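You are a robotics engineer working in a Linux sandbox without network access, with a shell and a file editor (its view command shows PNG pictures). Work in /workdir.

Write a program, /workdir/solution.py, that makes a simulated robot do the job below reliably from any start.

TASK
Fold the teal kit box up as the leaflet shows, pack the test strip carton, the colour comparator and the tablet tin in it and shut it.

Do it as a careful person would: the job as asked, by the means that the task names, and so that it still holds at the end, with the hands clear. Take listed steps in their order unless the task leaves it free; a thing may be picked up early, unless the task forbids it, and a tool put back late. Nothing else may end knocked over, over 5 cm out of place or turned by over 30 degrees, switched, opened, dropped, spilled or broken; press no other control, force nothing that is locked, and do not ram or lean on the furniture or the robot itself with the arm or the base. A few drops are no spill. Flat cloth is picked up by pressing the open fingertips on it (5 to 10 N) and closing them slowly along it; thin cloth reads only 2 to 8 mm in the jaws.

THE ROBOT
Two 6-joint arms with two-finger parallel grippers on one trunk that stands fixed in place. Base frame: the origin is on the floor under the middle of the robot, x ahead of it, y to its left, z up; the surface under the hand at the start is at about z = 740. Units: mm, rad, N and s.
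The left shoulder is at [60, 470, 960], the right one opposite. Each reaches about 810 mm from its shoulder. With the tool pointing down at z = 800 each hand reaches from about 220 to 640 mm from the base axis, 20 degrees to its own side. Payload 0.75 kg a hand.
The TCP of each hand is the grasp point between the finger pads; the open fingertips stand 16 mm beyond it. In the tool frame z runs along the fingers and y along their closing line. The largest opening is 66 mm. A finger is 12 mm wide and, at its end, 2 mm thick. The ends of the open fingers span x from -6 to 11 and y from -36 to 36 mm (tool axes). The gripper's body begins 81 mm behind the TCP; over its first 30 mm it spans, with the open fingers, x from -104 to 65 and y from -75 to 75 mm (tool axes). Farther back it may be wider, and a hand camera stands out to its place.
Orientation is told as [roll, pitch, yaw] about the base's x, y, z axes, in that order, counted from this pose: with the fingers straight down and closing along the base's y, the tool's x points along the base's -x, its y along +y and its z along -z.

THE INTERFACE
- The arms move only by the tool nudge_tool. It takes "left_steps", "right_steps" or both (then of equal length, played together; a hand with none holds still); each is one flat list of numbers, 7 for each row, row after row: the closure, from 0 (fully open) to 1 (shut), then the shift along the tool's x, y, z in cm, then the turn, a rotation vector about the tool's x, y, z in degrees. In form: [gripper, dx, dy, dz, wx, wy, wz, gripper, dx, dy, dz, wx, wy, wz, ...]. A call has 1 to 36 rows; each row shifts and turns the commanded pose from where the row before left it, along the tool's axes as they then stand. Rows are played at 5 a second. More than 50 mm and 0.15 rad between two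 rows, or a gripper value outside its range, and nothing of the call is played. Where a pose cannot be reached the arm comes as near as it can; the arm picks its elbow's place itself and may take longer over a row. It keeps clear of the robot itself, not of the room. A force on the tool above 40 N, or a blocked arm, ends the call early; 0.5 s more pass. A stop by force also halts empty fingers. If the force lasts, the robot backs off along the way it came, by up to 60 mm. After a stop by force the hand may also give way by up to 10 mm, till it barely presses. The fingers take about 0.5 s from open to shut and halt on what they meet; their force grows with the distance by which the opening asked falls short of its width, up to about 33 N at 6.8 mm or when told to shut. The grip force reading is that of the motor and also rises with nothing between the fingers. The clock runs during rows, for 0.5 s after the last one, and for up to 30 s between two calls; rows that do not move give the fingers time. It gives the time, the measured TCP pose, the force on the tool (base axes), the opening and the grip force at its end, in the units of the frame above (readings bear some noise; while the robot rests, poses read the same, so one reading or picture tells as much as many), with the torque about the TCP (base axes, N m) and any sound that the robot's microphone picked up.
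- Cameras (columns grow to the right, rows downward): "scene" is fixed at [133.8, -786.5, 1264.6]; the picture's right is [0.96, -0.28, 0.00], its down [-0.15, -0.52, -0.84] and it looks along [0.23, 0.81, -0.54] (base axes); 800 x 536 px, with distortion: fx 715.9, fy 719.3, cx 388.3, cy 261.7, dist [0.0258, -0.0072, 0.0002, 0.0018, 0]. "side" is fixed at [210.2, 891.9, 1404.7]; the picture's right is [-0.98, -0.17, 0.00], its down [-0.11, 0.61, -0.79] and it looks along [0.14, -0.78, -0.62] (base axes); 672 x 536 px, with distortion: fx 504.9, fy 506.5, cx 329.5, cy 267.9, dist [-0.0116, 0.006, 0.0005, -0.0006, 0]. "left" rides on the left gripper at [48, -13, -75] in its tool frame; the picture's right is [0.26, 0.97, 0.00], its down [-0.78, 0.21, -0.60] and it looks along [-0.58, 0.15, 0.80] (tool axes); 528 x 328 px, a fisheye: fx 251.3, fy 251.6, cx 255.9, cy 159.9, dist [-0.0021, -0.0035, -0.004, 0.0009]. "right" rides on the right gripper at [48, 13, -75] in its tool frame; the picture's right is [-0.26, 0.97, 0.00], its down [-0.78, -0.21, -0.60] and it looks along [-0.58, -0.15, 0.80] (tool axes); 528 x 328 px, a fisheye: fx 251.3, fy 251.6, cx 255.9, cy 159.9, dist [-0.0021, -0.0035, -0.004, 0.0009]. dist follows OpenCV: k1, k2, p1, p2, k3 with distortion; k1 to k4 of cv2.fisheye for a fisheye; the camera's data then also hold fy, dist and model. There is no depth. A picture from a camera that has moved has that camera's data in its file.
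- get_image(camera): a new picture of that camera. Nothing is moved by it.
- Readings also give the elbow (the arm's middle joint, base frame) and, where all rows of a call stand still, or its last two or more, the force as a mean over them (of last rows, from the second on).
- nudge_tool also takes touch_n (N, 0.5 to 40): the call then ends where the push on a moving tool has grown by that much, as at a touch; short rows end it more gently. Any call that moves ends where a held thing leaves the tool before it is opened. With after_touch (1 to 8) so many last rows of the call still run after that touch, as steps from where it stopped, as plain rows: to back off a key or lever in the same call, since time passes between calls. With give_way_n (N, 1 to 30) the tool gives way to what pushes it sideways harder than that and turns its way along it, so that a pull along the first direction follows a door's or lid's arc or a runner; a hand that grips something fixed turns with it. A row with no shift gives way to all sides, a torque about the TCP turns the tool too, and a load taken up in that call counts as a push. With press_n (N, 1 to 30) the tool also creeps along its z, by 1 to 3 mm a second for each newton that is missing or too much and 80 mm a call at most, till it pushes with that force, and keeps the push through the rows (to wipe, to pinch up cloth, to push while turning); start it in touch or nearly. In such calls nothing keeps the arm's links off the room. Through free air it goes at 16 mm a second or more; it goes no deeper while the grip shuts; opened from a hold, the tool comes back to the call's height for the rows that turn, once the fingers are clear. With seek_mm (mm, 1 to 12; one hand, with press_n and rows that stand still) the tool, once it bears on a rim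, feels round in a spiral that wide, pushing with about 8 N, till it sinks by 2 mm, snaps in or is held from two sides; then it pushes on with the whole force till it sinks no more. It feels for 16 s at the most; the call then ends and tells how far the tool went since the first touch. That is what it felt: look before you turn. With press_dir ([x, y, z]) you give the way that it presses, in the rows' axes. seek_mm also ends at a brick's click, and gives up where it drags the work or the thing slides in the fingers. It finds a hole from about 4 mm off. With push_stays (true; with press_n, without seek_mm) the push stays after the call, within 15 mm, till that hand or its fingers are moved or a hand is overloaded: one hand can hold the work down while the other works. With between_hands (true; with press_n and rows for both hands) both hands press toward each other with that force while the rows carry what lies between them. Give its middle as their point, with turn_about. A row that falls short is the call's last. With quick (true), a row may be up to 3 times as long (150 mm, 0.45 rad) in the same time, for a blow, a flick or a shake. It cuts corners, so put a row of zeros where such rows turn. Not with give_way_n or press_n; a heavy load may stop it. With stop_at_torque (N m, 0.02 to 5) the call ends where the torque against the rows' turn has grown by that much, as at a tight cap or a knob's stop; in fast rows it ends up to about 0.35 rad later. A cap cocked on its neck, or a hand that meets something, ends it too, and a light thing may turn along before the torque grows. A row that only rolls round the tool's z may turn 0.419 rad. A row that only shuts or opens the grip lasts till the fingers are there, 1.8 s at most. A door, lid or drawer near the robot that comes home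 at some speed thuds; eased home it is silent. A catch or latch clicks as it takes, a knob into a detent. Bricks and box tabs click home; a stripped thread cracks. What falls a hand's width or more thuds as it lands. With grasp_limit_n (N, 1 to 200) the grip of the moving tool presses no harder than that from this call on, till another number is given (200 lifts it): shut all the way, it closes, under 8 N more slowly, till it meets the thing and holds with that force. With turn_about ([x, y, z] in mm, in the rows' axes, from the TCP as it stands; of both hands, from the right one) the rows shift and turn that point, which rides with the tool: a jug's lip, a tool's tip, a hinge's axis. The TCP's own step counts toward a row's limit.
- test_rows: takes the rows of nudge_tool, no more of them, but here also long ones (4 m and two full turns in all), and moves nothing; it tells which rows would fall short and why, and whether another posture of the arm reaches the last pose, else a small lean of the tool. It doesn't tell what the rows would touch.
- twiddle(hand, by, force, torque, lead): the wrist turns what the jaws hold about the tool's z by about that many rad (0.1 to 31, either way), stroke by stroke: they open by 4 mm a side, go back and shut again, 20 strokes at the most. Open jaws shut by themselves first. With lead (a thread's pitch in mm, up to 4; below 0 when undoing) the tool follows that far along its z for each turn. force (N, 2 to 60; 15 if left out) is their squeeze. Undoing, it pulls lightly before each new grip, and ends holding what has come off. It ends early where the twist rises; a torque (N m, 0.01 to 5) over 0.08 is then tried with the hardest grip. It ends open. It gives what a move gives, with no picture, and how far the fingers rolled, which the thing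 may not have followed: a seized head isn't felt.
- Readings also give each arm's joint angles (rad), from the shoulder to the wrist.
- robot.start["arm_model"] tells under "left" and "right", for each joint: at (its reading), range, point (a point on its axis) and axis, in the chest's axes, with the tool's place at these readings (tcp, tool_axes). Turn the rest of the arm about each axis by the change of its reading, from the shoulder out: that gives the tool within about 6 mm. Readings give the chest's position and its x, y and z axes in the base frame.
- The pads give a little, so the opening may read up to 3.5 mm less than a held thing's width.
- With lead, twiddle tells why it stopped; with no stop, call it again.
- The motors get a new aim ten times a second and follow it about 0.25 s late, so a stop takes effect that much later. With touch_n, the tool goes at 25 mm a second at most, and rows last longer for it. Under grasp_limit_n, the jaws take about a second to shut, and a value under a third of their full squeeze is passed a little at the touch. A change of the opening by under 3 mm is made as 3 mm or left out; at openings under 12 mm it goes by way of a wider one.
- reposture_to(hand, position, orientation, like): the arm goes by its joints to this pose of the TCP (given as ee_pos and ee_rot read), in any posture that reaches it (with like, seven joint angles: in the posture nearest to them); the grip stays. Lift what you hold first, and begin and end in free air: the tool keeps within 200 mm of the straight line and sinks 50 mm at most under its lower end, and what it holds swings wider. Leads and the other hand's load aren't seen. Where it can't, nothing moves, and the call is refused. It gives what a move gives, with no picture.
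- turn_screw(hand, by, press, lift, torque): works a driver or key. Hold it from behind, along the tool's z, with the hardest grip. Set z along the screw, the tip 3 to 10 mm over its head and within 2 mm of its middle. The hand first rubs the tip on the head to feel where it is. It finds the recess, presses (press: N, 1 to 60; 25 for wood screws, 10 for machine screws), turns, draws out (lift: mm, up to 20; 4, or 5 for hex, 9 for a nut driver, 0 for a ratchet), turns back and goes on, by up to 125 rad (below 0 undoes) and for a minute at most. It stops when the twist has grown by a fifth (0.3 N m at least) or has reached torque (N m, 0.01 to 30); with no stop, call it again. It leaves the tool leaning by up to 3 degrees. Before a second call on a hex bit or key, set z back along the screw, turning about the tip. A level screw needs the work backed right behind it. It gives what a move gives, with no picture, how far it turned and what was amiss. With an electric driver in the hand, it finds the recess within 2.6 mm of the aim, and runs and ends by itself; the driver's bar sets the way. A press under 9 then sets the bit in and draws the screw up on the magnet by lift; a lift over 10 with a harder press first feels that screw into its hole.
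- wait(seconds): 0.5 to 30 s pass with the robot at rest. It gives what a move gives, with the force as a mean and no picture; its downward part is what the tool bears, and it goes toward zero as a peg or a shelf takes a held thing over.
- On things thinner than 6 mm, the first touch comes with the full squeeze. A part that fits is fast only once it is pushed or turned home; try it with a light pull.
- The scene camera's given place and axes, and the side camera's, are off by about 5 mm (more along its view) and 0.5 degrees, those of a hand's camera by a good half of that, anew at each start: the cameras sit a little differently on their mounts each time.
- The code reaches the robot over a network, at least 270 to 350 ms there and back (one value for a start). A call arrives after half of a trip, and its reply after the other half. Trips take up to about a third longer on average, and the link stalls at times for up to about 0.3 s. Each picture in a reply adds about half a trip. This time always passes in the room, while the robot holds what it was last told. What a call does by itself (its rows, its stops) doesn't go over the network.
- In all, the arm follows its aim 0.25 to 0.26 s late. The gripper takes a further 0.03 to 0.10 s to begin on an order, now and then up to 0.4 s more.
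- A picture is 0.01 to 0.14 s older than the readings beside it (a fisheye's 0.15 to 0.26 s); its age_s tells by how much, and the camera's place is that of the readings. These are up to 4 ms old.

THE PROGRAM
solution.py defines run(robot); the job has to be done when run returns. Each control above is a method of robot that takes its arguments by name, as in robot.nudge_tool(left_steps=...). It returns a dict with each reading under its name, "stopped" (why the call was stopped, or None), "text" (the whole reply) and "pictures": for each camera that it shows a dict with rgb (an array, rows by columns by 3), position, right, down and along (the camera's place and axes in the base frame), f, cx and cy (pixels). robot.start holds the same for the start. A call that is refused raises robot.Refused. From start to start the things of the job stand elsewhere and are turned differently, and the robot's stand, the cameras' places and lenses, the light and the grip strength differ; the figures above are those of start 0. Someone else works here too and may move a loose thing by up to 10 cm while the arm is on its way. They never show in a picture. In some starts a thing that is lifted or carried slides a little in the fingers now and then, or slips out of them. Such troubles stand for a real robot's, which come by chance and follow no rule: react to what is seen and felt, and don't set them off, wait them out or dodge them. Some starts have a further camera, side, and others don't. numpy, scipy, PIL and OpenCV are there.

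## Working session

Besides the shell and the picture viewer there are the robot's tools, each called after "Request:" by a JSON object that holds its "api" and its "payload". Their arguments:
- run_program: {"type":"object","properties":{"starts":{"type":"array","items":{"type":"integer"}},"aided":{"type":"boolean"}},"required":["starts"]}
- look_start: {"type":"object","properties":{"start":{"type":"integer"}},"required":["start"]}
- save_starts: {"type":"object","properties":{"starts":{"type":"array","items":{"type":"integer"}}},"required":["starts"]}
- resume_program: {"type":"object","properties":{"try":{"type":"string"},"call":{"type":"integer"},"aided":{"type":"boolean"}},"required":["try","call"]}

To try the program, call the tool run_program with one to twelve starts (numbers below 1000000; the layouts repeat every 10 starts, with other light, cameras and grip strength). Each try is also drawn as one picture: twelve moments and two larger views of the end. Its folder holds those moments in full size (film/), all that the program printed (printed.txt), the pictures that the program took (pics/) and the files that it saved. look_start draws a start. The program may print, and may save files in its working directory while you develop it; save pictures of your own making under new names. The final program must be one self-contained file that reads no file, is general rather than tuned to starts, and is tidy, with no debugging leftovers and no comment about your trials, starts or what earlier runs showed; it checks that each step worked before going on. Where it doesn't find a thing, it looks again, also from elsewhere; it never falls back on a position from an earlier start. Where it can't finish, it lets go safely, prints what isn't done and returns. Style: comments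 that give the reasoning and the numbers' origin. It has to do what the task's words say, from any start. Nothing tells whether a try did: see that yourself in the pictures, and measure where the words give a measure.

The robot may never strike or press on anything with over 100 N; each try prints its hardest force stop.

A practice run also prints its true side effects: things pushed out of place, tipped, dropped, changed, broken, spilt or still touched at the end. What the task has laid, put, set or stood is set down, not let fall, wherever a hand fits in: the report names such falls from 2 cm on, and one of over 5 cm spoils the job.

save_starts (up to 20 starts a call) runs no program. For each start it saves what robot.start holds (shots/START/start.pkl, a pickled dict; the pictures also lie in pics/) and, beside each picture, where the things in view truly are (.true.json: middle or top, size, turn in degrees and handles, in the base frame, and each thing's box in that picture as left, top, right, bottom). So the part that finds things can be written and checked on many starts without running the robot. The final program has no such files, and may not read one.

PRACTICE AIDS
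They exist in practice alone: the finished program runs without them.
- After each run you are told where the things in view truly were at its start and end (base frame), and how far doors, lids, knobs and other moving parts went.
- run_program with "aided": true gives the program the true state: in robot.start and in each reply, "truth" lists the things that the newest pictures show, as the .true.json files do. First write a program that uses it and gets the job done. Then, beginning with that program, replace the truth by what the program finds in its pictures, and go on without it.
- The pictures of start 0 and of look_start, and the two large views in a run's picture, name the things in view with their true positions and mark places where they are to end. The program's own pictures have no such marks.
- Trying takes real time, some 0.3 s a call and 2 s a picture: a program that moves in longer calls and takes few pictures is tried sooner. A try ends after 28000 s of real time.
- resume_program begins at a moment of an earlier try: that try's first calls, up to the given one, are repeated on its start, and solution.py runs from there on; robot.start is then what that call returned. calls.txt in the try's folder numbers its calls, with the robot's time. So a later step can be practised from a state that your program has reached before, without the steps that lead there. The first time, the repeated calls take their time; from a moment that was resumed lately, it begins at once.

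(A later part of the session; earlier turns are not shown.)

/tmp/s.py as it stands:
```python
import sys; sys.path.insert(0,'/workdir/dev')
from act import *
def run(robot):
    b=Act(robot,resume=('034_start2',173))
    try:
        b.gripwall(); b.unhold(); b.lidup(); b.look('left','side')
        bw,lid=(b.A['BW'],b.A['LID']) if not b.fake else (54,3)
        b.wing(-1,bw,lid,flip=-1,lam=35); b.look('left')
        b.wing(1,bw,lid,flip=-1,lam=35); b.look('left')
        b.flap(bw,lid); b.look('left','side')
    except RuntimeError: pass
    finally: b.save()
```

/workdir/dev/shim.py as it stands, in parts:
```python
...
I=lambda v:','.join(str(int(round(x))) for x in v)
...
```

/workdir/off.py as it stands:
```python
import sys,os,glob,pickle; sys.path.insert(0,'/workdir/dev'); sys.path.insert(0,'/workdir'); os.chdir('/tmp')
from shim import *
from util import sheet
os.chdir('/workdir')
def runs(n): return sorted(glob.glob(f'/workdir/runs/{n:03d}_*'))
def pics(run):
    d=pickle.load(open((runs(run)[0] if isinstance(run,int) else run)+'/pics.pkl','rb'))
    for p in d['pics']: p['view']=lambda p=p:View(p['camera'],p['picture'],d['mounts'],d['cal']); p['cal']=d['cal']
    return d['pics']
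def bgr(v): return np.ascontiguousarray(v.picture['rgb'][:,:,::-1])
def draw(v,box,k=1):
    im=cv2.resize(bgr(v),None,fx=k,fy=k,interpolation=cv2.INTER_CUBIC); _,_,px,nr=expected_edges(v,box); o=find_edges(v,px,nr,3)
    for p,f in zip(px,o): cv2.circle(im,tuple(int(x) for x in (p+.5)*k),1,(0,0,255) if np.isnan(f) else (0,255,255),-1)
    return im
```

Request:
{"api": "run_program", "payload": {"starts": [20,21,23,24,25,26,27,28], "aided": true}}

```text
start 20: the program ran to its end; ended at 1534 s after 541 calls; force stops 0; side effects: none; picture: runs/058_start20/film.png
truly, at the start (base frame, mm): teal kit box middle [334.0, 2.0, 741.0], turned -17.0 degrees; test strip carton middle [312.0, -346.0, 750.0], turned 74.0 degrees; teal kit box inside top [334.0, 4.0, 743.0], turned -17.0 degrees; colour comparator middle [425.0, 517.0, 751.0], turned 155.0 degrees; tablet tin middle [423.0, -353.0, 750.0], turned -89.0 degrees; teal kit box right front ear middle [424.0, -138.0, 741.0], turned to -0.0 degrees (shut 90.0, open 0.0); teal kit box inner wall middle [284.0, -158.0, 741.0], turned to -0.0 degrees (shut 90.0, open 0.0); teal kit box wall top middle [293.0, -130.0, 741.0], turned to -0.0 degrees (shut 90.0, open 0.0); teal kit box front wall middle [302.0, -101.0, 741.0], turned to -0.0 degrees (shut 90.0, open 0.0); teal kit box back wall middle [365.0, 106.0, 741.0], turned to -0.0 degrees (shut 90.0, open 0.0); teal kit box left back ear middle [243.0, 143.0, 741.0], turned to 0.0 degrees (shut 90.0, open 0.0); teal kit box lid middle [395.0, 204.0, 741.0], turned to 0.0 degrees (shut 90.0, open 0.0); teal kit box left lid wing middle [284.0, 242.0, 741.0], turned to 0.0 degrees (shut 90.0, open 0.0); teal kit box right side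 middle [456.0, -35.0, 741.0], turned to 0.0 degrees (shut 90.0, open 0.0); teal kit box left side middle [211.0, 40.0, 741.0], turned to 0.0 degrees (shut 90.0, open 0.0); teal kit box right back ear middle [487.0, 68.0, 741.0], turned to 0.0 degrees (shut 90.0, open 0.0)
truly, at the end (base frame, mm): teal kit box middle [366.0, -8.0, 741.0], turned -6.0 degrees; test strip carton middle [397.0, -37.0, 753.0], turned -6.0 degrees; teal kit box inside top [366.0, -6.0, 743.0], turned -6.0 degrees; colour comparator middle [409.0, 17.0, 754.0], turned 174.0 degrees; tablet tin middle [311.0, 0.0, 753.0], turned -86.0 degrees; teal kit box wall top middle [358.0, -86.0, 795.0], turned to 89.8 degrees (shut 90.0, open 0.0); teal kit box lid flap middle [359.0, -78.0, 773.0], turned to 86.4 degrees (shut 90.0, open 0.0); teal kit box front wall middle [358.0, -89.0, 768.0], turned to 89.5 degrees (shut 90.0, open 0.0); teal kit box inner wall middle [358.0, -83.0, 768.0], turned to 90.7 degrees (shut 90.0, open 0.0); teal kit box back wall middle [374.0, 75.0, 768.0], turned to 87.6 degrees (shut 90.0, open 0.0); teal kit box right front ear middle [430.0, -93.0, 768.0], turned to 89.6 degrees (shut 90.0, open 0.0); teal kit box left back ear middle [302.0, 78.0, 768.0], turned to 89.4 degrees (shut 90.0, open 0.0); teal kit box lid middle [367.0, -1.0, 795.0], turned to 92.1 degrees (shut 90.0, open 0.0); teal kit box left front ear middle [286.0, -78.0, 768.0], turned to 89.6 degrees (shut 90.0, open 0.0); teal kit box right back ear middle [446.0, 63.0, 768.0], turned to 89.4 degrees (shut 90.0, open 0.0); teal kit box left lid wing middle [269.0, 6.0, 774.0], turned to 87.9 degrees (shut 90.0, open 0.0)
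truly, parts that move: teal kit box right front ear turns from 90 (shut) to 0 (open) degrees: -0 at the start, -0.6 to 150.3 on the way, 89.6 at the end; teal kit box inner wall turns from 90 (shut) to 0 (open) degrees: -0 at the start, -0 to 109.1 on the way, 90.7 at the end; teal kit box wall top turns from 90 (shut) to 0 (open) degrees: -0 at the start, -0 to 102.9 on the way, 89.8 at the end; teal kit box front wall turns from 90 (shut) to 0 (open) degrees: -0 at the start, -0.1 to 90.2 on the way, 89.5 at the end; teal kit box back wall turns from 90 (shut) to 0 (open) degrees: -0 at the start, -0 to 90.5 on the way, 87.6 at the end; teal kit box left back ear turns from 90 (shut) to 0 (open) degrees: 0 at the start, -5.2 to 148.1 on the way, 89.4 at the end; teal kit box lid turns from 90 (shut) to 0 (open) degrees: 0 at the start, -9.6 to 92.1 on the way, 92.1 at the end; teal kit box left lid wing turns from 90 (shut) to 0 (open) degrees: 0 at the start, -0.7 to 147.7 on the way, 87.9 at the end

start 21: the program ran to its end; ended at 1549 s after 572 calls; force stops 0; side effects: none; picture: runs/058_start21/film.png
truly, at the start (base frame, mm): teal kit box middle [410.0, -64.0, 741.0], turned 30.0 degrees; test strip carton middle [358.0, -438.0, 750.0], turned 83.0 degrees; teal kit box inside top [409.0, -62.0, 743.0], turned 30.0 degrees; colour comparator middle [447.0, 292.0, 751.0], turned -91.0 degrees; tablet tin middle [485.0, -324.0, 750.0], turned 111.0 degrees; teal kit box left front ear middle [354.0, -221.0, 741.0], turned to -0.0 degrees (shut 90.0, open 0.0); teal kit box inner wall middle [495.0, -208.0, 741.0], turned to -0.0 degrees (shut 90.0, open 0.0); teal kit box wall top middle [480.0, -183.0, 741.0], turned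 to -0.0 degrees (shut 90.0, open 0.0); teal kit box front wall middle [465.0, -157.0, 741.0], turned to -0.0 degrees (shut 90.0, open 0.0); teal kit box left side middle [299.0, -129.0, 741.0], turned to 0.0 degrees (shut 90.0, open 0.0); teal kit box lid middle [303.0, 119.0, 741.0], turned to -0.0 degrees (shut 90.0, open 0.0); teal kit box back wall middle [355.0, 30.0, 741.0], turned to -0.0 degrees (shut 90.0, open 0.0); teal kit box left lid wing middle [200.0, 62.0, 741.0], turned to 0.0 degrees (shut 90.0, open 0.0); teal kit box left back ear middle [245.0, -36.0, 741.0], turned to 0.0 degrees (shut 90.0, open 0.0); teal kit box lid flap middle [253.0, 203.0, 741.0], turned to 0.0 degrees (shut 90.0, open 0.0); teal kit box right lid wing middle [402.0, 181.0, 741.0], turned to 0.0 degrees (shut 90.0, open 0.0)
truly, at the end (base frame, mm): teal kit box middle [370.0, -5.0, 741.0], turned -6.0 degrees; test strip carton middle [403.0, -36.0, 753.0], turned -5.0 degrees; teal kit box inside top [371.0, -4.0, 743.0], turned -6.0 degrees; colour comparator middle [409.0, 24.0, 754.0], turned -6.0 degrees; tablet tin middle [317.0, 3.0, 753.0], turned 112.0 degrees; teal kit box wall top middle [362.0, -83.0, 795.0], turned to 90.4 degrees (shut 90.0, open 0.0); teal kit box lid flap middle [363.0, -75.0, 773.0], turned to 87.4 degrees (shut 90.0, open 0.0); teal kit box front wall middle [362.0, -87.0, 768.0], turned to 89.5 degrees (shut 90.0, open 0.0); teal kit box back wall middle [379.0, 77.0, 768.0], turned to 87.6 degrees (shut 90.0, open 0.0); teal kit box inner wall middle [363.0, -80.0, 768.0], turned to 89.0 degrees (shut 90.0, open 0.0); teal kit box right front ear middle [435.0, -91.0, 768.0], turned to 89.6 degrees (shut 90.0, open 0.0); teal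 kit box left back ear middle [306.0, 80.0, 768.0], turned to 89.4 degrees (shut 90.0, open 0.0); teal kit box lid middle [371.0, 2.0, 795.0], turned to 92.0 degrees (shut 90.0, open 0.0); teal kit box left front ear middle [290.0, -76.0, 768.0], turned to 89.6 degrees (shut 90.0, open 0.0); teal kit box right back ear middle [451.0, 65.0, 768.0], turned to 89.4 degrees (shut 90.0, open 0.0); teal kit box left lid wing middle [274.0, 8.0, 775.0], turned to 88.0 degrees (shut 90.0, open 0.0)
truly, parts that move: teal kit box left front ear turns from 90 (shut) to 0 (open) degrees: -0 at the start, -2.8 to 147.2 on the way, 89.6 at the end; teal kit box inner wall turns from 90 (shut) to 0 (open) degrees: -0 at the start, -0 to 109.4 on the way, 89 at the end; teal kit box wall top turns from 90 (shut) to 0 (open) degrees: -0 at the start, -0 to 108.6 on the way, 90.4 at the end; teal kit box front wall turns from 90 (shut) to 0 (open) degrees: -0 at the start, -0 to 90.8 on the way, 89.5 at the end; teal kit box left side turns from 90 (shut) to 0 (open) degrees: 0 at the start, 0 to 135.9 on the way, 89.3 at the end; teal kit box lid turns from 90 (shut) to 0 (open) degrees: -0 at the start, -7.1 to 92.1 on the way, 92 at the end; teal kit box back wall turns from 90 (shut) to 0 (open) degrees: -0 at the start, -0 to 90.5 on the way, 87.6 at the end; teal kit box left lid wing turns from 90 (shut) to 0 (open) degrees: 0 at the start, 0 to 148.4 on the way, 88 at the end

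start 23: the program ran to its end; ended at 1667 s after 600 calls; force stops 0; side effects: none; picture: runs/058_start23/film.png
truly, at the start (base frame, mm): teal kit box middle [451.0, 79.0, 741.0], turned 11.0 degrees; test strip carton middle [594.0, -320.0, 750.0], turned -121.0 degrees; teal kit box inside top [451.0, 81.0, 743.0], turned 11.0 degrees; colour comparator middle [417.0, 489.0, 751.0], turned -21.0 degrees; tablet tin middle [535.0, -223.0, 750.0], turned -105.0 degrees; teal kit box back wall middle [430.0, 185.0, 741.0], turned to -0.0 degrees (shut 90.0, open 0.0); teal kit box left back ear middle [305.0, 159.0, 741.0], turned to 0.0 degrees (shut 90.0, open 0.0); teal kit box lid middle [410.0, 286.0, 741.0], turned to 0.0 degrees (shut 90.0, open 0.0); teal kit box left lid wing middle [294.0, 266.0, 741.0], turned to 0.0 degrees (shut 90.0, open 0.0); teal kit box left side middle [326.0, 54.0, 741.0], turned to 0.0 degrees (shut 90.0, open 0.0); teal kit box right back ear middle [556.0, 210.0, 741.0], turned to 0.0 degrees (shut 90.0, open 0.0); teal kit box lid flap middle [390.0, 383.0, 741.0], turned to 0.0 degrees (shut 90.0, open 0.0); teal kit box right lid wing middle [524.0, 312.0, 741.0], turned to 0.0 degrees (shut 90.0, open 0.0); teal kit box left front ear middle [347.0, -52.0, 741.0], turned to -0.0 degrees (shut 90.0, open 0.0); teal kit box right side middle [577.0, 104.0, 741.0], turned to 0.0 degrees (shut 90.0, open 0.0); teal kit box front wall middle [473.0, -27.0, 741.0], turned to -0.0 degrees (shut 90.0, open 0.0)
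truly, at the end (base frame, mm): teal kit box middle [363.0, 3.0, 741.0], turned -6.0 degrees; test strip carton middle [395.0, -28.0, 753.0], turned 175.0 degrees; teal kit box inside top [363.0, 4.0, 743.0], turned -6.0 degrees; colour comparator middle [403.0, 34.0, 754.0], turned -4.0 degrees; tablet tin middle [309.0, 9.0, 753.0], turned -104.0 degrees; teal kit box wall top middle [355.0, -75.0, 795.0], turned to 90.1 degrees (shut 90.0, open 0.0); teal kit box back wall middle [371.0, 85.0, 768.0], turned to 87.6 degrees (shut 90.0, open 0.0); teal kit box lid flap middle [356.0, -67.0, 773.0], turned to 87.2 degrees (shut 90.0, open 0.0); teal kit box front wall middle [355.0, -79.0, 768.0], turned to 89.5 degrees (shut 90.0, open 0.0); teal kit box inner wall middle [356.0, -72.0, 768.0], turned to 89.6 degrees (shut 90.0, open 0.0); teal kit box left back ear middle [299.0, 88.0, 768.0], turned to 89.4 degrees (shut 90.0, open 0.0); teal kit box lid middle [364.0, 10.0, 795.0], turned to 92.0 degrees (shut 90.0, open 0.0); teal kit box right front ear middle [427.0, -83.0, 768.0], turned to 89.6 degrees (shut 90.0, open 0.0); teal kit box right back ear middle [443.0, 74.0, 768.0], turned to 89.4 degrees (shut 90.0, open 0.0); teal kit box left front ear middle [283.0, -68.0, 768.0], turned to 89.6 degrees (shut 90.0, open 0.0); teal kit box left lid wing middle [266.0, 16.0, 775.0], turned to 87.9 degrees (shut 90.0, open 0.0)
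truly, parts that move: teal kit box back wall turns from 90 (shut) to 0 (open) degrees: -0 at the start, -0.5 to 90.5 on the way, 87.6 at the end; teal kit box left back ear turns from 90 (shut) to 0 (open) degrees: 0 at the start, -0.9 to 146.6 on the way, 89.4 at the end; teal kit box lid turns from 90 (shut) to 0 (open) degrees: 0 at the start, -4.4 to 92 on the way, 92 at the end; teal kit box left lid wing turns from 90 (shut) to 0 (open) degrees: 0 at the start, 0 to 148.1 on the way, 87.9 at the end; teal kit box left side turns from 90 (shut) to 0 (open) degrees: 0 at the start, 0 to 134.7 on the way, 89.3 at the end; teal kit box right back ear turns from 90 (shut) to 0 (open) degrees: 0 at the start, -0.5 to 150.1 on the way, 89.4 at the end; teal kit box lid flap turns from 90 (shut) to 0 (open) degrees: 0 at the start, -24.7 to 105.4 on the way, 87.2 at the end; teal kit box right lid wing turns from 90 (shut) to 0 (open) degrees: 0 at the start, 0 to 149.8 on the way, 88.5 at the end

start 24: the program ran to its end; ended at 1571 s after 579 calls; force stops 0; side effects: none; picture: runs/058_start24/film.png
truly, at the start (base frame, mm): teal kit box middle [376.0, -28.0, 741.0], turned -6.0 degrees; test strip carton middle [318.0, -272.0, 750.0], turned -11.0 degrees; teal kit box inside top [376.0, -26.0, 743.0], turned -6.0 degrees; colour comparator middle [326.0, 389.0, 751.0], turned 124.0 degrees; tablet tin middle [527.0, -296.0, 750.0], turned 23.0 degrees; teal kit box inner wall middle [359.0, -194.0, 741.0], turned to -0.0 degrees (shut 90.0, open 0.0); teal kit box wall top middle [362.0, -165.0, 741.0], turned to -0.0 degrees (shut 90.0, open 0.0); teal kit box right front ear middle [493.0, -147.0, 741.0], turned to -0.0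 degrees (shut 90.0, open 0.0); teal kit box front wall middle [365.0, -135.0, 741.0], turned to -0.0 degrees (shut 90.0, open 0.0); teal kit box left back ear middle [259.0, 92.0, 741.0], turned to 0.0 degrees (shut 90.0, open 0.0); teal kit box left side middle [248.0, -15.0, 741.0], turned to 0.0 degrees (shut 90.0, open 0.0); teal kit box left lid wing middle [280.0, 198.0, 741.0], turned to 0.0 degrees (shut 90.0, open 0.0); teal kit box back wall middle [387.0, 80.0, 741.0], turned to -0.0 degrees (shut 90.0, open 0.0); teal kit box right side middle [503.0, -40.0, 741.0], turned to 0.0 degrees (shut 90.0, open 0.0); teal kit box lid middle [397.0, 183.0, 741.0], turned to 0.0 degrees (shut 90.0, open 0.0); teal kit box left front ear middle [238.0, -122.0, 741.0], turned to -0.0 degrees (shut 90.0, open 0.0)
truly, at the end (base frame, mm): teal kit box middle [369.0, -1.0, 741.0], turned -6.0 degrees; test strip carton middle [405.0, -27.0, 753.0], turned -5.0 degrees; teal kit box inside top [369.0, 1.0, 743.0], turned -6.0 degrees; colour comparator middle [411.0, 27.0, 754.0], turned 174.0 degrees; tablet tin middle [318.0, 5.0, 753.0], turned 23.0 degrees; teal kit box wall top middle [361.0, -79.0, 794.0], turned to 91.3 degrees (shut 90.0, open 0.0); teal kit box front wall middle [361.0, -82.0, 768.0], turned to 89.5 degrees (shut 90.0, open 0.0); teal kit box lid flap middle [362.0, -71.0, 771.0], turned to 85.6 degrees (shut 90.0, open 0.0); teal kit box inner wall middle [361.0, -76.0, 768.0], turned to 89.1 degrees (shut 90.0, open 0.0); teal kit box back wall middle [377.0, 81.0, 768.0], turned to 87.6 degrees (shut 90.0, open 0.0); teal kit box right front ear middle [433.0, -86.0, 768.0], turned to 89.6 degrees (shut 90.0, open 0.0); teal kit box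 left back ear middle [304.0, 84.0, 768.0], turned to 89.5 degrees (shut 90.0, open 0.0); teal kit box lid middle [369.0, 6.0, 794.0], turned to 92.9 degrees (shut 90.0, open 0.0); teal kit box left front ear middle [289.0, -72.0, 768.0], turned to 89.6 degrees (shut 90.0, open 0.0); teal kit box right back ear middle [448.0, 70.0, 768.0], turned to 89.5 degrees (shut 90.0, open 0.0); teal kit box right lid wing middle [466.0, -6.0, 773.0], turned to 88.4 degrees (shut 90.0, open 0.0)
truly, parts that move: teal kit box inner wall turns from 90 (shut) to 0 (open) degrees: -0 at the start, -0.2 to 109.8 on the way, 89.1 at the end; teal kit box wall top turns from 90 (shut) to 0 (open) degrees: -0 at the start, -0.1 to 107.1 on the way, 91.3 at the end; teal kit box right front ear turns from 90 (shut) to 0 (open) degrees: -0 at the start, -0.9 to 149.9 on the way, 89.6 at the end; teal kit box front wall turns from 90 (shut) to 0 (open) degrees: -0 at the start, -0 to 90.4 on the way, 89.5 at the end; teal kit box left back ear turns from 90 (shut) to 0 (open) degrees: 0 at the start, -3.7 to 146.9 on the way, 89.5 at the end; teal kit box left side turns from 90 (shut) to 0 (open) degrees: 0 at the start, 0 to 136.4 on the way, 89.4 at the end; teal kit box left lid wing turns from 90 (shut) to 0 (open) degrees: 0 at the start, -0.6 to 146.9 on the way, 88 at the end; teal kit box back wall turns from 90 (shut) to 0 (open) degrees: -0 at the start, -0.9 to 90.5 on the way, 87.6 at the end

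start 25: the program ran to its end; ended at 1690 s after 642 calls; force stops 1, the hardest at 40 N; side effects: none; picture: runs/058_start25/film.png
truly, at the start (base frame, mm): teal kit box middle [428.0, 2.0, 741.0], turned 22.0 degrees; test strip carton middle [418.0, -370.0, 750.0], turned 155.0 degrees; teal kit box inside top [428.0, 4.0, 743.0], turned 22.0 degrees; colour comparator middle [411.0, 429.0, 751.0], turned 11.0 degrees; tablet tin middle [570.0, -250.0, 750.0], turned 2.0 degrees; teal kit box back wall middle [387.0, 102.0, 741.0], turned to -0.0 degrees (shut 90.0, open 0.0); teal kit box lid middle [348.0, 197.0, 741.0], turned to -0.0 degrees (shut 90.0, open 0.0); teal kit box left front ear middle [351.0, -146.0, 741.0], turned to -0.0 degrees (shut 90.0, open 0.0); teal kit box right back ear middle [506.0, 150.0, 741.0], turned to 0.0 degrees (shut 90.0, open 0.0); teal kit box right lid wing middle [456.0, 245.0, 741.0], turned to 0.0 degrees (shut 90.0, open 0.0); teal kit box wall top middle [481.0, -126.0, 741.0], turned to -0.0 degrees (shut 90.0, open 0.0); teal kit box inner wall middle [492.0, -153.0, 741.0], turned to -0.0 degrees (shut 90.0, open 0.0); teal kit box front wall middle [470.0, -98.0, 741.0], turned to -0.0 degrees (shut 90.0, open 0.0); teal kit box left back ear middle [269.0, 53.0, 741.0], turned to 0.0 degrees (shut 90.0, open 0.0); teal kit box left lid wing middle [238.0, 156.0, 741.0], turned to 0.0 degrees (shut 90.0, open 0.0); teal kit box left side middle [310.0, -47.0, 741.0], turned to 0.0 degrees (shut 90.0, open 0.0)
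truly, at the end (base frame, mm): teal kit box middle [372.0, -10.0, 741.0], turned -5.0 degrees; test strip carton middle [404.0, -40.0, 753.0], turned 175.0 degrees; teal kit box inside top [372.0, -9.0, 743.0], turned -5.0 degrees; colour comparator middle [411.0, 20.0, 754.0], turned -6.0 degrees; tablet tin middle [323.0, -5.0, 753.0], turned 1.0 degrees; teal kit box wall top middle [365.0, -88.0, 795.0], turned to 89.8 degrees (shut 90.0, open 0.0); teal kit box front wall middle [364.0, -92.0, 768.0], turned to 89.5 degrees (shut 90.0, open 0.0); teal kit box lid flap middle [365.0, -81.0, 771.0], turned to 85.7 degrees (shut 90.0, open 0.0); teal kit box inner wall middle [365.0, -85.0, 768.0], turned to 90.6 degrees (shut 90.0, open 0.0); teal kit box back wall middle [379.0, 72.0, 768.0], turned to 87.6 degrees (shut 90.0, open 0.0); teal kit box right front ear middle [437.0, -95.0, 768.0], turned to 89.6 degrees (shut 90.0, open 0.0); teal kit box left back ear middle [307.0, 74.0, 768.0], turned to 89.5 degrees (shut 90.0, open 0.0); teal kit box left front ear middle [293.0, -82.0, 768.0], turned to 89.6 degrees (shut 90.0, open 0.0); teal kit box lid middle [373.0, -3.0, 794.0], turned to 92.8 degrees (shut 90.0, open 0.0); teal kit box right back ear middle [451.0, 61.0, 768.0], turned to 89.5 degrees (shut 90.0, open 0.0); teal kit box right lid wing middle [470.0, -15.0, 773.0], turned to 88.0 degrees (shut 90.0, open 0.0)
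truly, parts that move: teal kit box back wall turns from 90 (shut) to 0 (open) degrees: -0 at the start, -0.8 to 90.5 on the way, 87.6 at the end; teal kit box lid turns from 90 (shut) to 0 (open) degrees: -0 at the start, -9.2 to 92.8 on the way, 92.8 at the end; teal kit box left front ear turns from 90 (shut) to 0 (open) degrees: -0 at the start, -3.2 to 148.5 on the way, 89.6 at the end; teal kit box right back ear turns from 90 (shut) to 0 (open) degrees: 0 at the start, 0 to 149.6 on the way, 89.5 at the end; teal kit box right lid wing turns from 90 (shut) to 0 (open) degrees: 0 at the start, 0 to 148.1 on the way, 88 at the end; teal kit box wall top turns from 90 (shut) to 0 (open) degrees: -0 at the start, -0 to 102.7 on the way, 89.8 at the end; teal kit box inner wall turns from 90 (shut) to 0 (open) degrees: -0 at the start, -0 to 109.4 on the way, 90.6 at the end; teal kit box front wall turns from 90 (shut) to 0 (open) degrees: -0 at the start, -0.1 to 90.2 on the way, 89.5 at the end

start 26: the program ran to its end; ended at 1886 s after 708 calls; force stops 0; side effects: none; picture: runs/058_start26/film.png
truly, at the start (base frame, mm): teal kit box middle [410.0, 38.0, 741.0], turned 9.0 degrees; test strip carton middle [412.0, -226.0, 750.0], turned -16.0 degrees; teal kit box inside top [409.0, 40.0, 743.0], turned 9.0 degrees; colour comparator middle [421.0, 496.0, 751.0], turned -142.0 degrees; tablet tin middle [292.0, -171.0, 750.0], turned -179.0 degrees; teal kit box back wall middle [393.0, 145.0, 741.0], turned to -0.0 degrees (shut 90.0, open 0.0); teal kit box lid middle [377.0, 247.0, 741.0], turned to 0.0 degrees (shut 90.0, open 0.0); teal kit box left front ear middle [300.0, -88.0, 741.0], turned to -0.0 degrees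 (shut 90.0, open 0.0); teal kit box inner wall middle [435.0, -127.0, 741.0], turned to -0.0 degrees (shut 90.0, open 0.0); teal kit box left back ear middle [267.0, 125.0, 741.0], turned to 0.0 degrees (shut 90.0, open 0.0); teal kit box wall top middle [431.0, -98.0, 741.0], turned to -0.0 degrees (shut 90.0, open 0.0); teal kit box left lid wing middle [261.0, 232.0, 741.0], turned to 0.0 degrees (shut 90.0, open 0.0); teal kit box front wall middle [426.0, -69.0, 741.0], turned to -0.0 degrees (shut 90.0, open 0.0); teal kit box right back ear middle [520.0, 164.0, 741.0], turned to 0.0 degrees (shut 90.0, open 0.0); teal kit box right lid wing middle [493.0, 268.0, 741.0], turned to 0.0 degrees (shut 90.0, open 0.0); teal kit box lid flap middle [362.0, 344.0, 741.0], turned to 0.0 degrees (shut 90.0, open 0.0)
truly, at the end (base frame, mm): teal kit box middle [372.0, -6.0, 741.0], turned -5.0 degrees; test strip carton middle [403.0, -36.0, 753.0], turned -5.0 degrees; teal kit box inside top [373.0, -4.0, 743.0], turned -5.0 degrees; colour comparator middle [412.0, 21.0, 754.0], turned 174.0 degrees; tablet tin middle [317.0, -2.0, 753.0], turned -177.0 degrees; teal kit box wall top middle [365.0, -84.0, 795.0], turned to 89.3 degrees (shut 90.0, open 0.0); teal kit box lid flap middle [366.0, -77.0, 773.0], turned to 86.4 degrees (shut 90.0, open 0.0); teal kit box front wall middle [365.0, -88.0, 768.0], turned to 89.5 degrees (shut 90.0, open 0.0); teal kit box back wall middle [380.0, 76.0, 768.0], turned to 87.6 degrees (shut 90.0, open 0.0); teal kit box inner wall middle [366.0, -81.0, 769.0], turned to 91.2 degrees (shut 90.0, open 0.0); teal kit box left back ear middle [307.0, 79.0, 768.0], turned to 89.5 degrees (shut 90.0, open 0.0); teal kit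 box lid middle [373.0, 1.0, 795.0], turned to 92.0 degrees (shut 90.0, open 0.0); teal kit box left front ear middle [293.0, -78.0, 768.0], turned to 89.6 degrees (shut 90.0, open 0.0); teal kit box right back ear middle [452.0, 65.0, 768.0], turned to 89.5 degrees (shut 90.0, open 0.0); teal kit box left lid wing middle [275.0, 6.0, 775.0], turned to 87.9 degrees (shut 90.0, open 0.0); teal kit box right lid wing middle [470.0, -11.0, 775.0], turned to 87.9 degrees (shut 90.0, open 0.0)
truly, parts that move: teal kit box back wall turns from 90 (shut) to 0 (open) degrees: -0 at the start, -1.5 to 90.5 on the way, 87.6 at the end; teal kit box lid turns from 90 (shut) to 0 (open) degrees: 0 at the start, -8.4 to 92 on the way, 92 at the end; teal kit box left front ear turns from 90 (shut) to 0 (open) degrees: -0 at the start, -4.1 to 146.4 on the way, 89.6 at the end; teal kit box inner wall turns from 90 (shut) to 0 (open) degrees: -0 at the start, -0 to 109.2 on the way, 91.2 at the end; teal kit box left back ear turns from 90 (shut) to 0 (open) degrees: 0 at the start, -4.1 to 145.6 on the way, 89.5 at the end; teal kit box wall top turns from 90 (shut) to 0 (open) degrees: -0 at the start, -0 to 100.7 on the way, 89.3 at the end; teal kit box left lid wing turns from 90 (shut) to 0 (open) degrees: 0 at the start, -0.3 to 146.7 on the way, 87.9 at the end; teal kit box front wall turns from 90 (shut) to 0 (open) degrees: -0 at the start, -0.1 to 90.5 on the way, 89.5 at the end

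start 27: the program ran to its end; ended at 1593 s after 572 calls; force stops 1, the hardest at 40 N; side effects: none; picture: runs/058_start27/film.png
truly, at the start (base frame, mm): teal kit box middle [390.0, -102.0, 741.0], turned -8.0 degrees; test strip carton middle [604.0, -270.0, 750.0], turned 143.0 degrees; teal kit box inside top [390.0, -100.0, 743.0], turned -8.0 degrees; colour comparator middle [507.0, 349.0, 751.0], turned -95.0 degrees; tablet tin middle [379.0, -441.0, 750.0], turned -24.0 degrees; teal kit box back wall middle [405.0, 5.0, 741.0], turned to -0.0 degrees (shut 90.0, open 0.0); teal kit box left back ear middle [278.0, 23.0, 741.0], turned to 0.0 degrees (shut 90.0, open 0.0); teal kit box left lid wing middle [304.0, 127.0, 741.0], turned to 0.0 degrees (shut 90.0, open 0.0); teal kit box lid middle [420.0, 107.0, 741.0], turned to 0.0 degrees (shut 90.0, open 0.0); teal kit box left side middle [263.0, -84.0, 741.0], turned to 0.0 degrees (shut 90.0, open 0.0); teal kit box inner wall middle [366.0, -268.0, 741.0], turned to -0.0 degrees (shut 90.0, open 0.0); teal kit box wall top middle [370.0, -239.0, 741.0], turned to -0.0 degrees (shut 90.0, open 0.0); teal kit box lid flap middle [434.0, 205.0, 741.0], turned to 0.0 degrees (shut 90.0, open 0.0); teal kit box front wall middle [374.0, -209.0, 741.0], turned to -0.0 degrees (shut 90.0, open 0.0); teal kit box right back ear middle [532.0, -14.0, 741.0], turned to 0.0 degrees (shut 90.0, open 0.0); teal kit box right lid wing middle [537.0, 94.0, 741.0], turned to 0.0 degrees (shut 90.0, open 0.0)
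truly, at the end (base frame, mm): teal kit box middle [361.0, 0.0, 741.0], turned -6.0 degrees; test strip carton middle [392.0, -28.0, 753.0], turned 174.0 degrees; teal kit box inside top [361.0, 2.0, 743.0], turned -6.0 degrees; colour comparator middle [397.0, 31.0, 754.0], turned -6.0 degrees; tablet tin middle [311.0, 10.0, 753.0], turned -24.0 degrees; teal kit box wall top middle [353.0, -78.0, 795.0], turned to 81.3 degrees (shut 90.0, open 0.0); teal kit box lid flap middle [353.0, -70.0, 774.0], turned to 86.8 degrees (shut 90.0, open 0.0); teal kit box front wall middle [352.0, -81.0, 768.0], turned to 89.6 degrees (shut 90.0, open 0.0); teal kit box inner wall middle [353.0, -75.0, 769.0], turned to 99.1 degrees (shut 90.0, open 0.0); teal kit box back wall middle [369.0, 82.0, 768.0], turned to 87.6 degrees (shut 90.0, open 0.0); teal kit box left back ear middle [297.0, 86.0, 768.0], turned to 89.6 degrees (shut 90.0, open 0.0); teal kit box lid middle [361.0, 7.0, 796.0], turned to 91.6 degrees (shut 90.0, open 0.0); teal kit box right back ear middle [441.0, 71.0, 768.0], turned to 89.6 degrees (shut 90.0, open 0.0); teal kit box left front ear middle [280.0, -70.0, 768.0], turned to 89.6 degrees (shut 90.0, open 0.0); teal kit box right lid wing middle [458.0, -7.0, 775.0], turned to 87.9 degrees (shut 90.0, open 0.0); teal kit box left lid wing middle [264.0, 14.0, 775.0], turned to 87.9 degrees (shut 90.0, open 0.0)
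truly, parts that move: teal kit box back wall turns from 90 (shut) to 0 (open) degrees: -0 at the start, -1.5 to 90.5 on the way, 87.6 at the end; teal kit box left back ear turns from 90 (shut) to 0 (open) degrees: 0 at the start, 0 to 147.4 on the way, 89.6 at the end; teal kit box left lid wing turns from 90 (shut) to 0 (open) degrees: 0 at the start, -0.1 to 148.1 on the way, 87.9 at the end; teal kit box lid turns from 90 (shut) to 0 (open) degrees: 0 at the start, -9.1 to 91.6 on the way, 91.6 at the end; teal kit box left side turns from 90 (shut) to 0 (open) degrees: 0 at the start, -0.1 to 133.2 on the way, 89.2 at the end; teal kit box inner wall turns from 90 (shut) to 0 (open) degrees: -0 at the start, -0 to 118.4 on the way, 99.1 at the end; teal kit box wall top turns from 90 (shut) to 0 (open) degrees: -0 at the start, -0 to 108.3 on the way, 81.3 at the end; teal kit box lid flap turns from 90 (shut) to 0 (open) degrees: 0 at the start, -23.6 to 108.6 on the way, 86.8 at the end

start 28: the program ran to its end; ended at 1570 s after 561 calls; force stops 0; side effects: none; picture: runs/058_start28/film.png
truly, at the start (base frame, mm): teal kit box middle [429.0, -91.0, 741.0], turned -1.0 degrees; test strip carton middle [409.0, -470.0, 750.0], turned -64.0 degrees; teal kit box inside top [429.0, -89.0, 743.0], turned -1.0 degrees; colour comparator middle [606.0, 281.0, 751.0], turned 107.0 degrees; tablet tin middle [365.0, -339.0, 750.0], turned 180.0 degrees; teal kit box left back ear middle [304.0, 20.0, 741.0], turned to 0.0 degrees (shut 90.0, open 0.0); teal kit box inner wall middle [426.0, -258.0, 741.0], turned to -0.0 degrees (shut 90.0, open 0.0); teal kit box left lid wing middle [317.0, 126.0, 741.0], turned to 0.0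 degrees (shut 90.0, open 0.0); teal kit box wall top middle [426.0, -229.0, 741.0], turned to -0.0 degrees (shut 90.0, open 0.0); teal kit box left side middle [301.0, -88.0, 741.0], turned to 0.0 degrees (shut 90.0, open 0.0); teal kit box back wall middle [432.0, 18.0, 741.0], turned to -0.0 degrees (shut 90.0, open 0.0); teal kit box lid middle [434.0, 121.0, 741.0], turned to 0.0 degrees (shut 90.0, open 0.0); teal kit box front wall middle [427.0, -199.0, 741.0], turned to -0.0 degrees (shut 90.0, open 0.0); teal kit box left front ear middle [299.0, -195.0, 741.0], turned to -0.0 degrees (shut 90.0, open 0.0); teal kit box right front ear middle [555.0, -201.0, 741.0], turned to -0.0 degrees (shut 90.0, open 0.0); teal kit box lid flap middle [436.0, 219.0, 741.0], turned to 0.0 degrees (shut 90.0, open 0.0)
truly, at the end (base frame, mm): teal kit box middle [372.0, -11.0, 741.0], turned -7.0 degrees; test strip carton middle [406.0, -43.0, 753.0], turned -7.0 degrees; teal kit box inside top [372.0, -9.0, 743.0], turned -7.0 degrees; colour comparator middle [410.0, 16.0, 754.0], turned 173.0 degrees; tablet tin middle [322.0, -3.0, 753.0], turned -178.0 degrees; teal kit box wall top middle [363.0, -89.0, 794.0], turned to 91.4 degrees (shut 90.0, open 0.0); teal kit box front wall middle [362.0, -92.0, 768.0], turned to 89.5 degrees (shut 90.0, open 0.0); teal kit box lid flap middle [364.0, -81.0, 771.0], turned to 85.6 degrees (shut 90.0, open 0.0); teal kit box inner wall middle [363.0, -86.0, 768.0], turned to 89.1 degrees (shut 90.0, open 0.0); teal kit box back wall middle [382.0, 71.0, 768.0], turned to 87.6 degrees (shut 90.0, open 0.0); teal kit box right front ear middle [435.0, -98.0, 768.0], turned to 89.6 degrees (shut 90.0, open 0.0); teal kit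 box left back ear middle [309.0, 75.0, 768.0], turned to 89.5 degrees (shut 90.0, open 0.0); teal kit box left front ear middle [291.0, -81.0, 768.0], turned to 89.6 degrees (shut 90.0, open 0.0); teal kit box lid middle [373.0, -4.0, 794.0], turned to 92.9 degrees (shut 90.0, open 0.0); teal kit box right back ear middle [453.0, 58.0, 768.0], turned to 89.5 degrees (shut 90.0, open 0.0); teal kit box right lid wing middle [469.0, -19.0, 773.0], turned to 88.5 degrees (shut 90.0, open 0.0)
truly, parts that move: teal kit box left back ear turns from 90 (shut) to 0 (open) degrees: 0 at the start, -2 to 145 on the way, 89.5 at the end; teal kit box inner wall turns from 90 (shut) to 0 (open) degrees: -0 at the start, -0 to 110.1 on the way, 89.1 at the end; teal kit box left lid wing turns from 90 (shut) to 0 (open) degrees: 0 at the start, -0.2 to 147.8 on the way, 88 at the end; teal kit box wall top turns from 90 (shut) to 0 (open) degrees: -0 at the start, -0 to 103.8 on the way, 91.4 at the end; teal kit box left side turns from 90 (shut) to 0 (open) degrees: 0 at the start, 0 to 135.4 on the way, 89.4 at the end; teal kit box back wall turns from 90 (shut) to 0 (open) degrees: -0 at the start, -1.1 to 90.5 on the way, 87.6 at the end; teal kit box lid turns from 90 (shut) to 0 (open) degrees: 0 at the start, -8.3 to 92.9 on the way, 92.9 at the end; teal kit box front wall turns from 90 (shut) to 0 (open) degrees: -0 at the start, -0 to 90.2 on the way, 89.5 at the end
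```

```bash
cd /workdir && python3 s.py
```

```text
== 058_start20 cal box 338,5,-17 gauge [3.5 3. 0.3] edge 188.0 agree 0.82 | LS25 | LS81 | RS19 | RS79 | FW-0 WT6 IW13 | FW33 WT5 IW11 | FW18 WT60 IW12 | LS89 RS89 FW90 WT80 IW99 | LS89 RS89 FW90 WT89 IW91 | BW38 | BW39 LW88 FL-10 | BW37 RW86 FL-10 | BW36 FL59 
  541 survey 371,-5,-6 err 1,0,0 BW=88/88 LID=90/92 LW=80/88 RW=109/88 FL=68/86
  | END RFE=90 IW=91 WT=90 FW=90 BW=88 LBE=89 LID=92 LW=88 RS=89 LS=89 RBE=89 RW=88 FL=86 LFE=90 clicks 2 | cpu 79 calls 541
== 058_start21 cal box 407,-65,31 gauge [-3.4 -0.5 0.6] edge 248.0 agree 0.67 | LS21 | LS80 | RS20 | RS79 | FW0 WT8 IW6 | FW35 WT7 IW4 | FW17 WT64 IW6 | LS89 RS89 FW90 WT80 IW99 | LS89 RS89 FW90 WT89 IW90 | BW38 | BW40 LW88 FL-10 | BW38 RW88 FL-10 | BW35 FL62 
  572 survey 368,-7,-6 err 1,-1,0 BW=89/88 LID=88/92 LW=81/88 RW=107/88 FL=99/87
  | END LFE=90 IW=89 WT=90 FW=90 LS=89 LID=92 BW=88 LW=88 LBE=89 FL=87 RW=88 RBE=89 RFE=90 RS=89 clicks 2 | cpu 80 calls 572
== 058_start23 cal box 454,83,12 gauge [2.7 4. 0.9] edge 254.0 agree 0.7 
  66 close carton 8,5,2
  | LS20 | LS79 | RS18 | RS79 | FW0 WT8 IW9 | FW37 WT7 IW7 | FW18 WT63 IW8 | LS89 RS89 FW90 WT80 IW99 | LS89 RS89 FW90 WT90 IW90 | BW38 | BW39 LW88 FL-10 | BW37 RW89 FL-11 | BW35 FL62 
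  600 survey 367,6,-5 err 1,-1,0 BW=88/88 LID=92/92 LW=69/88 RW=80/88 FL=69/87
  | END BW=88 LBE=89 LID=92 LW=88 LS=89 RBE=89 FL=87 RW=88 LFE=90 RS=89 FW=90 IW=90 WT=90 RFE=90 clicks 2 | cpu 83 calls 600
== 058_start24 cal box 372,-29,-6 gauge [-4. -1.2 -0.2] edge 198.0 agree 0.8 | LS22 | LS80 | RS16 | RS80 | FW1 WT13 IW7 | FW35 WT9 IW4 | FW20 WT62 IW7 | LS89 RS89 FW90 WT80 IW99 | LS89 RS89 FW90 WT90 IW90 | BW38 | BW39 LW87 FL-9 | BW38 RW89 FL-10 | BW35 FL63 
  579 survey 366,-2,-6 err 1,0,0 BW=90/88 LID=89/93 LW=79/88 RW=110/88 FL=72/86
  | END IW=89 WT=91 RFE=90 FW=90 LBE=90 LS=89 LW=88 BW=88 RS=89 LID=93 LFE=90 FL=86 RW=88 RBE=90 clicks 2 | cpu 80 calls 579
== 058_start25 cal box 431,1,22 gauge [ 3.1 -1.5 0. ] edge 254.0 agree 0.77 
  47 search [(carton, -1,-2,0), (et tin, -2,-4,0), (arator, 3,-1,0)]
  52 close et tin -3,-3,0
  65 close et tin -4,-2,0
  73 STOP stopped in row 23 (left hand): the force on the tool passed its limit at 40 N (the readings are from
  73 LET GO Setback(stopped in row 23 (left hand): the force on the tool passed its limit at 40 N (the readings are from
  RETRIED bring the box within reach 3
  | LS24 | LS80 | RS20 | RS77 | FW0 WT10 IW4 | FW35 WT11 IW4 | FW22 WT60 IW6 | LS89 RS89 FW90 WT80 IW99 | LS89 RS89 FW90 WT90 IW89 | BW39 | BW40 LW87 FL-11 | BW40 LW89 FL-11 
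  RETRIED fold the near wing 2
  | BW37 RW88 FL-11 | BW35 FL63 
  525 close et tin -2,-2,0
  527 LET GO Setback(the tablet tin has been moved)
  563 search [(et tin, -3,-4,0)]
  568 close et tin -3,-3,0
  RETRIED pack the tablet tin 2
  642 survey 376,-11,-5 err 1,0,-1 BW=103/88 LID=76/93 LW=80/89 RW=88/88 FL=89/86
  | END BW=88 LID=93 LFE=90 RBE=90 RW=88 WT=90 IW=91 FW=90 LBE=90 LW=89 LS=89 FL=86 RS=89 RFE=90 clicks 2 | cpu 90 calls 642
== 058_start26 cal box 409,39,9 gauge [-0.9 1.4 0.1] edge 202.0 agree 0.87 
  54 LET GO Setback(the test strip carton has been moved)
  RETRIED set aside the test strip carton 2
  | LS20 | LS81 | RS18 | RS79 | FW0 WT3 IW14 | FW35 WT3 IW13 | FW19 WT59 IW14 | LS89 RS89 FW90 WT80 IW99 | LS89 RS89 FW90 WT88 IW91 | BW39 | BW39 LW87 FL-9 | BW39 LW88 FL-12 
  RETRIED fold the near wing 2
  | BW36 RW86 FL-12 | BW36 RW88 FL-12 
  RETRIED fold the far wing 2
  | BW34 FL60 
  594 LET GO Setback(the tablet tin has been moved)
  RETRIED pack the tablet tin 2
  708 survey 373,-5,-5 err 2,0,0 BW=100/88 LID=79/92 LW=75/88 RW=111/88 FL=86/86
  | END BW=88 LID=92 LFE=90 IW=91 LBE=90 WT=89 LW=88 FW=90 RBE=90 RW=88 FL=86 LS=89 RS=89 RFE=90 clicks 2 | cpu 97 calls 708
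== 058_start27 cal box 398,-100,-8 gauge [8.2 1.5 0. ] edge 210.0 agree 0.8 | LS21 | LS78 | RS22 | RS78 
  247 survey 364,0,-6 err 0,1,0 RBE=97/88
  267 survey 364,0,-6 err 0,0,0 LBE=88/88 RBE=97/88
  284 survey 364,1,-6 err 0,0,0 RBE=97/88 FW=1/0 WT=4/7 IW=11/10
  304 survey 364,3,-6 err 1,0,0 RBE=97/88 FW=35/35 WT=6/7 IW=10/9
  321 survey 365,1,-6 err 1,0,0 RBE=97/88 FW=17/18 WT=70/63 IW=4/9
  332 STOP stopped in row 34 (right hand): the force on the tool passed its limit at 40 N (the readings are fro
  332 LET GO Setback(stopped in row 34 (right hand): the force on the tool passed its limit at 40 N (the readings are from
  338 survey 364,2,-5 err 0,0,0 LS=79/79 RS=79/78 RBE=97/88 FW=52/51 WT=5/54 IW=96/47
  365 survey 367,3,-5 err 0,0,0 LS=88/89 RS=90/89 RBE=97/88 FW=87/90 WT=103/78 IW=85/101
  376 survey 368,4,-4 err 0,1,0 LS=88/89 RS=90/89 RBE=97/88 FW=88/90 WT=103/82 IW=85/97
  RETRIED lock the front wall 3
  394 survey 369,5,-4 err 0,0,0 RBE=97/88 BW=39/38 LID=-0/-0
  414 survey 372,7,-4 err 0,0,1 RBE=97/88 BW=42/39 LID=-7/-2 LW=87/88 FL=0/-10
  435 survey 371,7,-4 err -1,0,1 RBE=97/88 BW=41/38 LID=-8/-2 RW=87/88 FL=0/-10
  455 survey 372,8,-5 err -1,0,0 RBE=97/88 BW=35/36 LID=0/-0 FL=61/62
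  481 survey 371,6,-5 err 0,1,0 RBE=97/88
  508 survey 371,6,-5 err 0,1,0 RBE=97/86
  534 survey 371,6,-5 err 0,1,0 RBE=97/86
  572 survey 370,2,-6 err 1,0,0 BW=87/88 LID=92/92 LW=81/88 RW=108/88 FL=69/87
  | END BW=88 LBE=90 LW=88 LID=92 LS=89 IW=99 WT=81 FL=87 FW=90 RBE=90 RW=88 LFE=90 RS=89 RFE=90 clicks 2 | cpu 83 calls 572
== 058_start28 cal box 430,-88,-1 gauge [1.1 3.3 0.1] edge 250.0 agree 0.86 | LS24 | LS80 | RS18 | RS80 | FW0 WT12 IW7 | FW33 WT10 IW6 | FW19 WT60 IW7 | LS89 RS89 FW90 WT80 IW99 | LS89 RS89 FW90 WT87 IW92 | BW38 | BW39 LW88 FL-9 | BW38 RW89 FL-11 | BW36 FL61 
  561 survey 374,-8,-6 err 0,-1,1 BW=100/88 LID=79/93 LW=73/88 RW=103/88 FL=86/86
  | END LBE=90 IW=89 LW=88 WT=91 LS=89 BW=88 LID=93 FW=90 LFE=90 RFE=90 FL=86 RW=88 RS=89 RBE=90 clicks 2 | cpu 78 calls 561
```

```bash
cd /workdir && sed -n 1,14p runs/058_start25/log.txt | cut -c1-230; sed -n '70,76p' runs/058_start25/calls.txt | cut -c1-200; cat > t2.py <<'E'
from off import *
S=[]
for r,n,name in (('058_start25',527,TIN),('058_start26',54,CARTON),('058_start26',594,TIN)):
    P=[p for p in pics('/workdir/runs/'+r) if n-6<p['n']<=n+40]
    print(r,[(p['n'],I(p['T'][name]['centre'])) for p in P if p['n']<=n or p is P[-1]])
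    S+=[bgr(p['view']()) for p in P if p['n']<=n and p['camera']!='scene'][-2:]
cv2.imwrite('v/a.png',np.vstack([np.hstack(S[0::2]),np.hstack(S[1::2])]))
E
python3 t2.py
```

```text
cal box 431,1,22 gauge [ 3.1 -1.5  0. ] edge 254.0 agree 0.77
28 MARK calibrate t=65
47 search [('carton', '-1,-2,0'), ('et tin', '-2,-4,0'), ('arator', '3,-1,0')]
52 close et tin -3,-3,0
65 close et tin -4,-2,0
70 survey 431,0,22 err 0,0,0 
70 MARK clear_table t=130
73   STOP stopped in row 23 (left hand): the force on the tool passed its limit at 40 N (the readings are from
73 LET GO Setback('stopped in row 23 (left hand): the force on the tool passed its limit at 40 N (the readings are from 
79 survey 434,-9,13 err -1,0,0 
87 survey 432,-3,-1 err -1,0,0 
95 survey 432,-5,-7 err -1,0,0 
  RETRIED bring the box within reach 3
114 survey 431,-6,-7 err -2,0,0 LS=25/24
70 131.5 s get_image
71 139.0 s nudge_tool
72 139.3 s get_image
73 144.8 s nudge_tool
74 148.6 s nudge_tool
75 152.3 s nudge_tool
76 158.6 s nudge_tool
058_start25 [(523, '510,-318,750'), (525, '510,-318,750'), (527, '566,-249,750'), (566, '566,-249,750')]
058_start26 [(50, '412,-226,750'), (52, '412,-226,750'), (54, '342,-235,750'), (94, '348,-321,750')]
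058_start26 [(590, '472,-320,750'), (592, '472,-320,750'), (594, '472,-320,750'), (633, '472,-320,750')]
```

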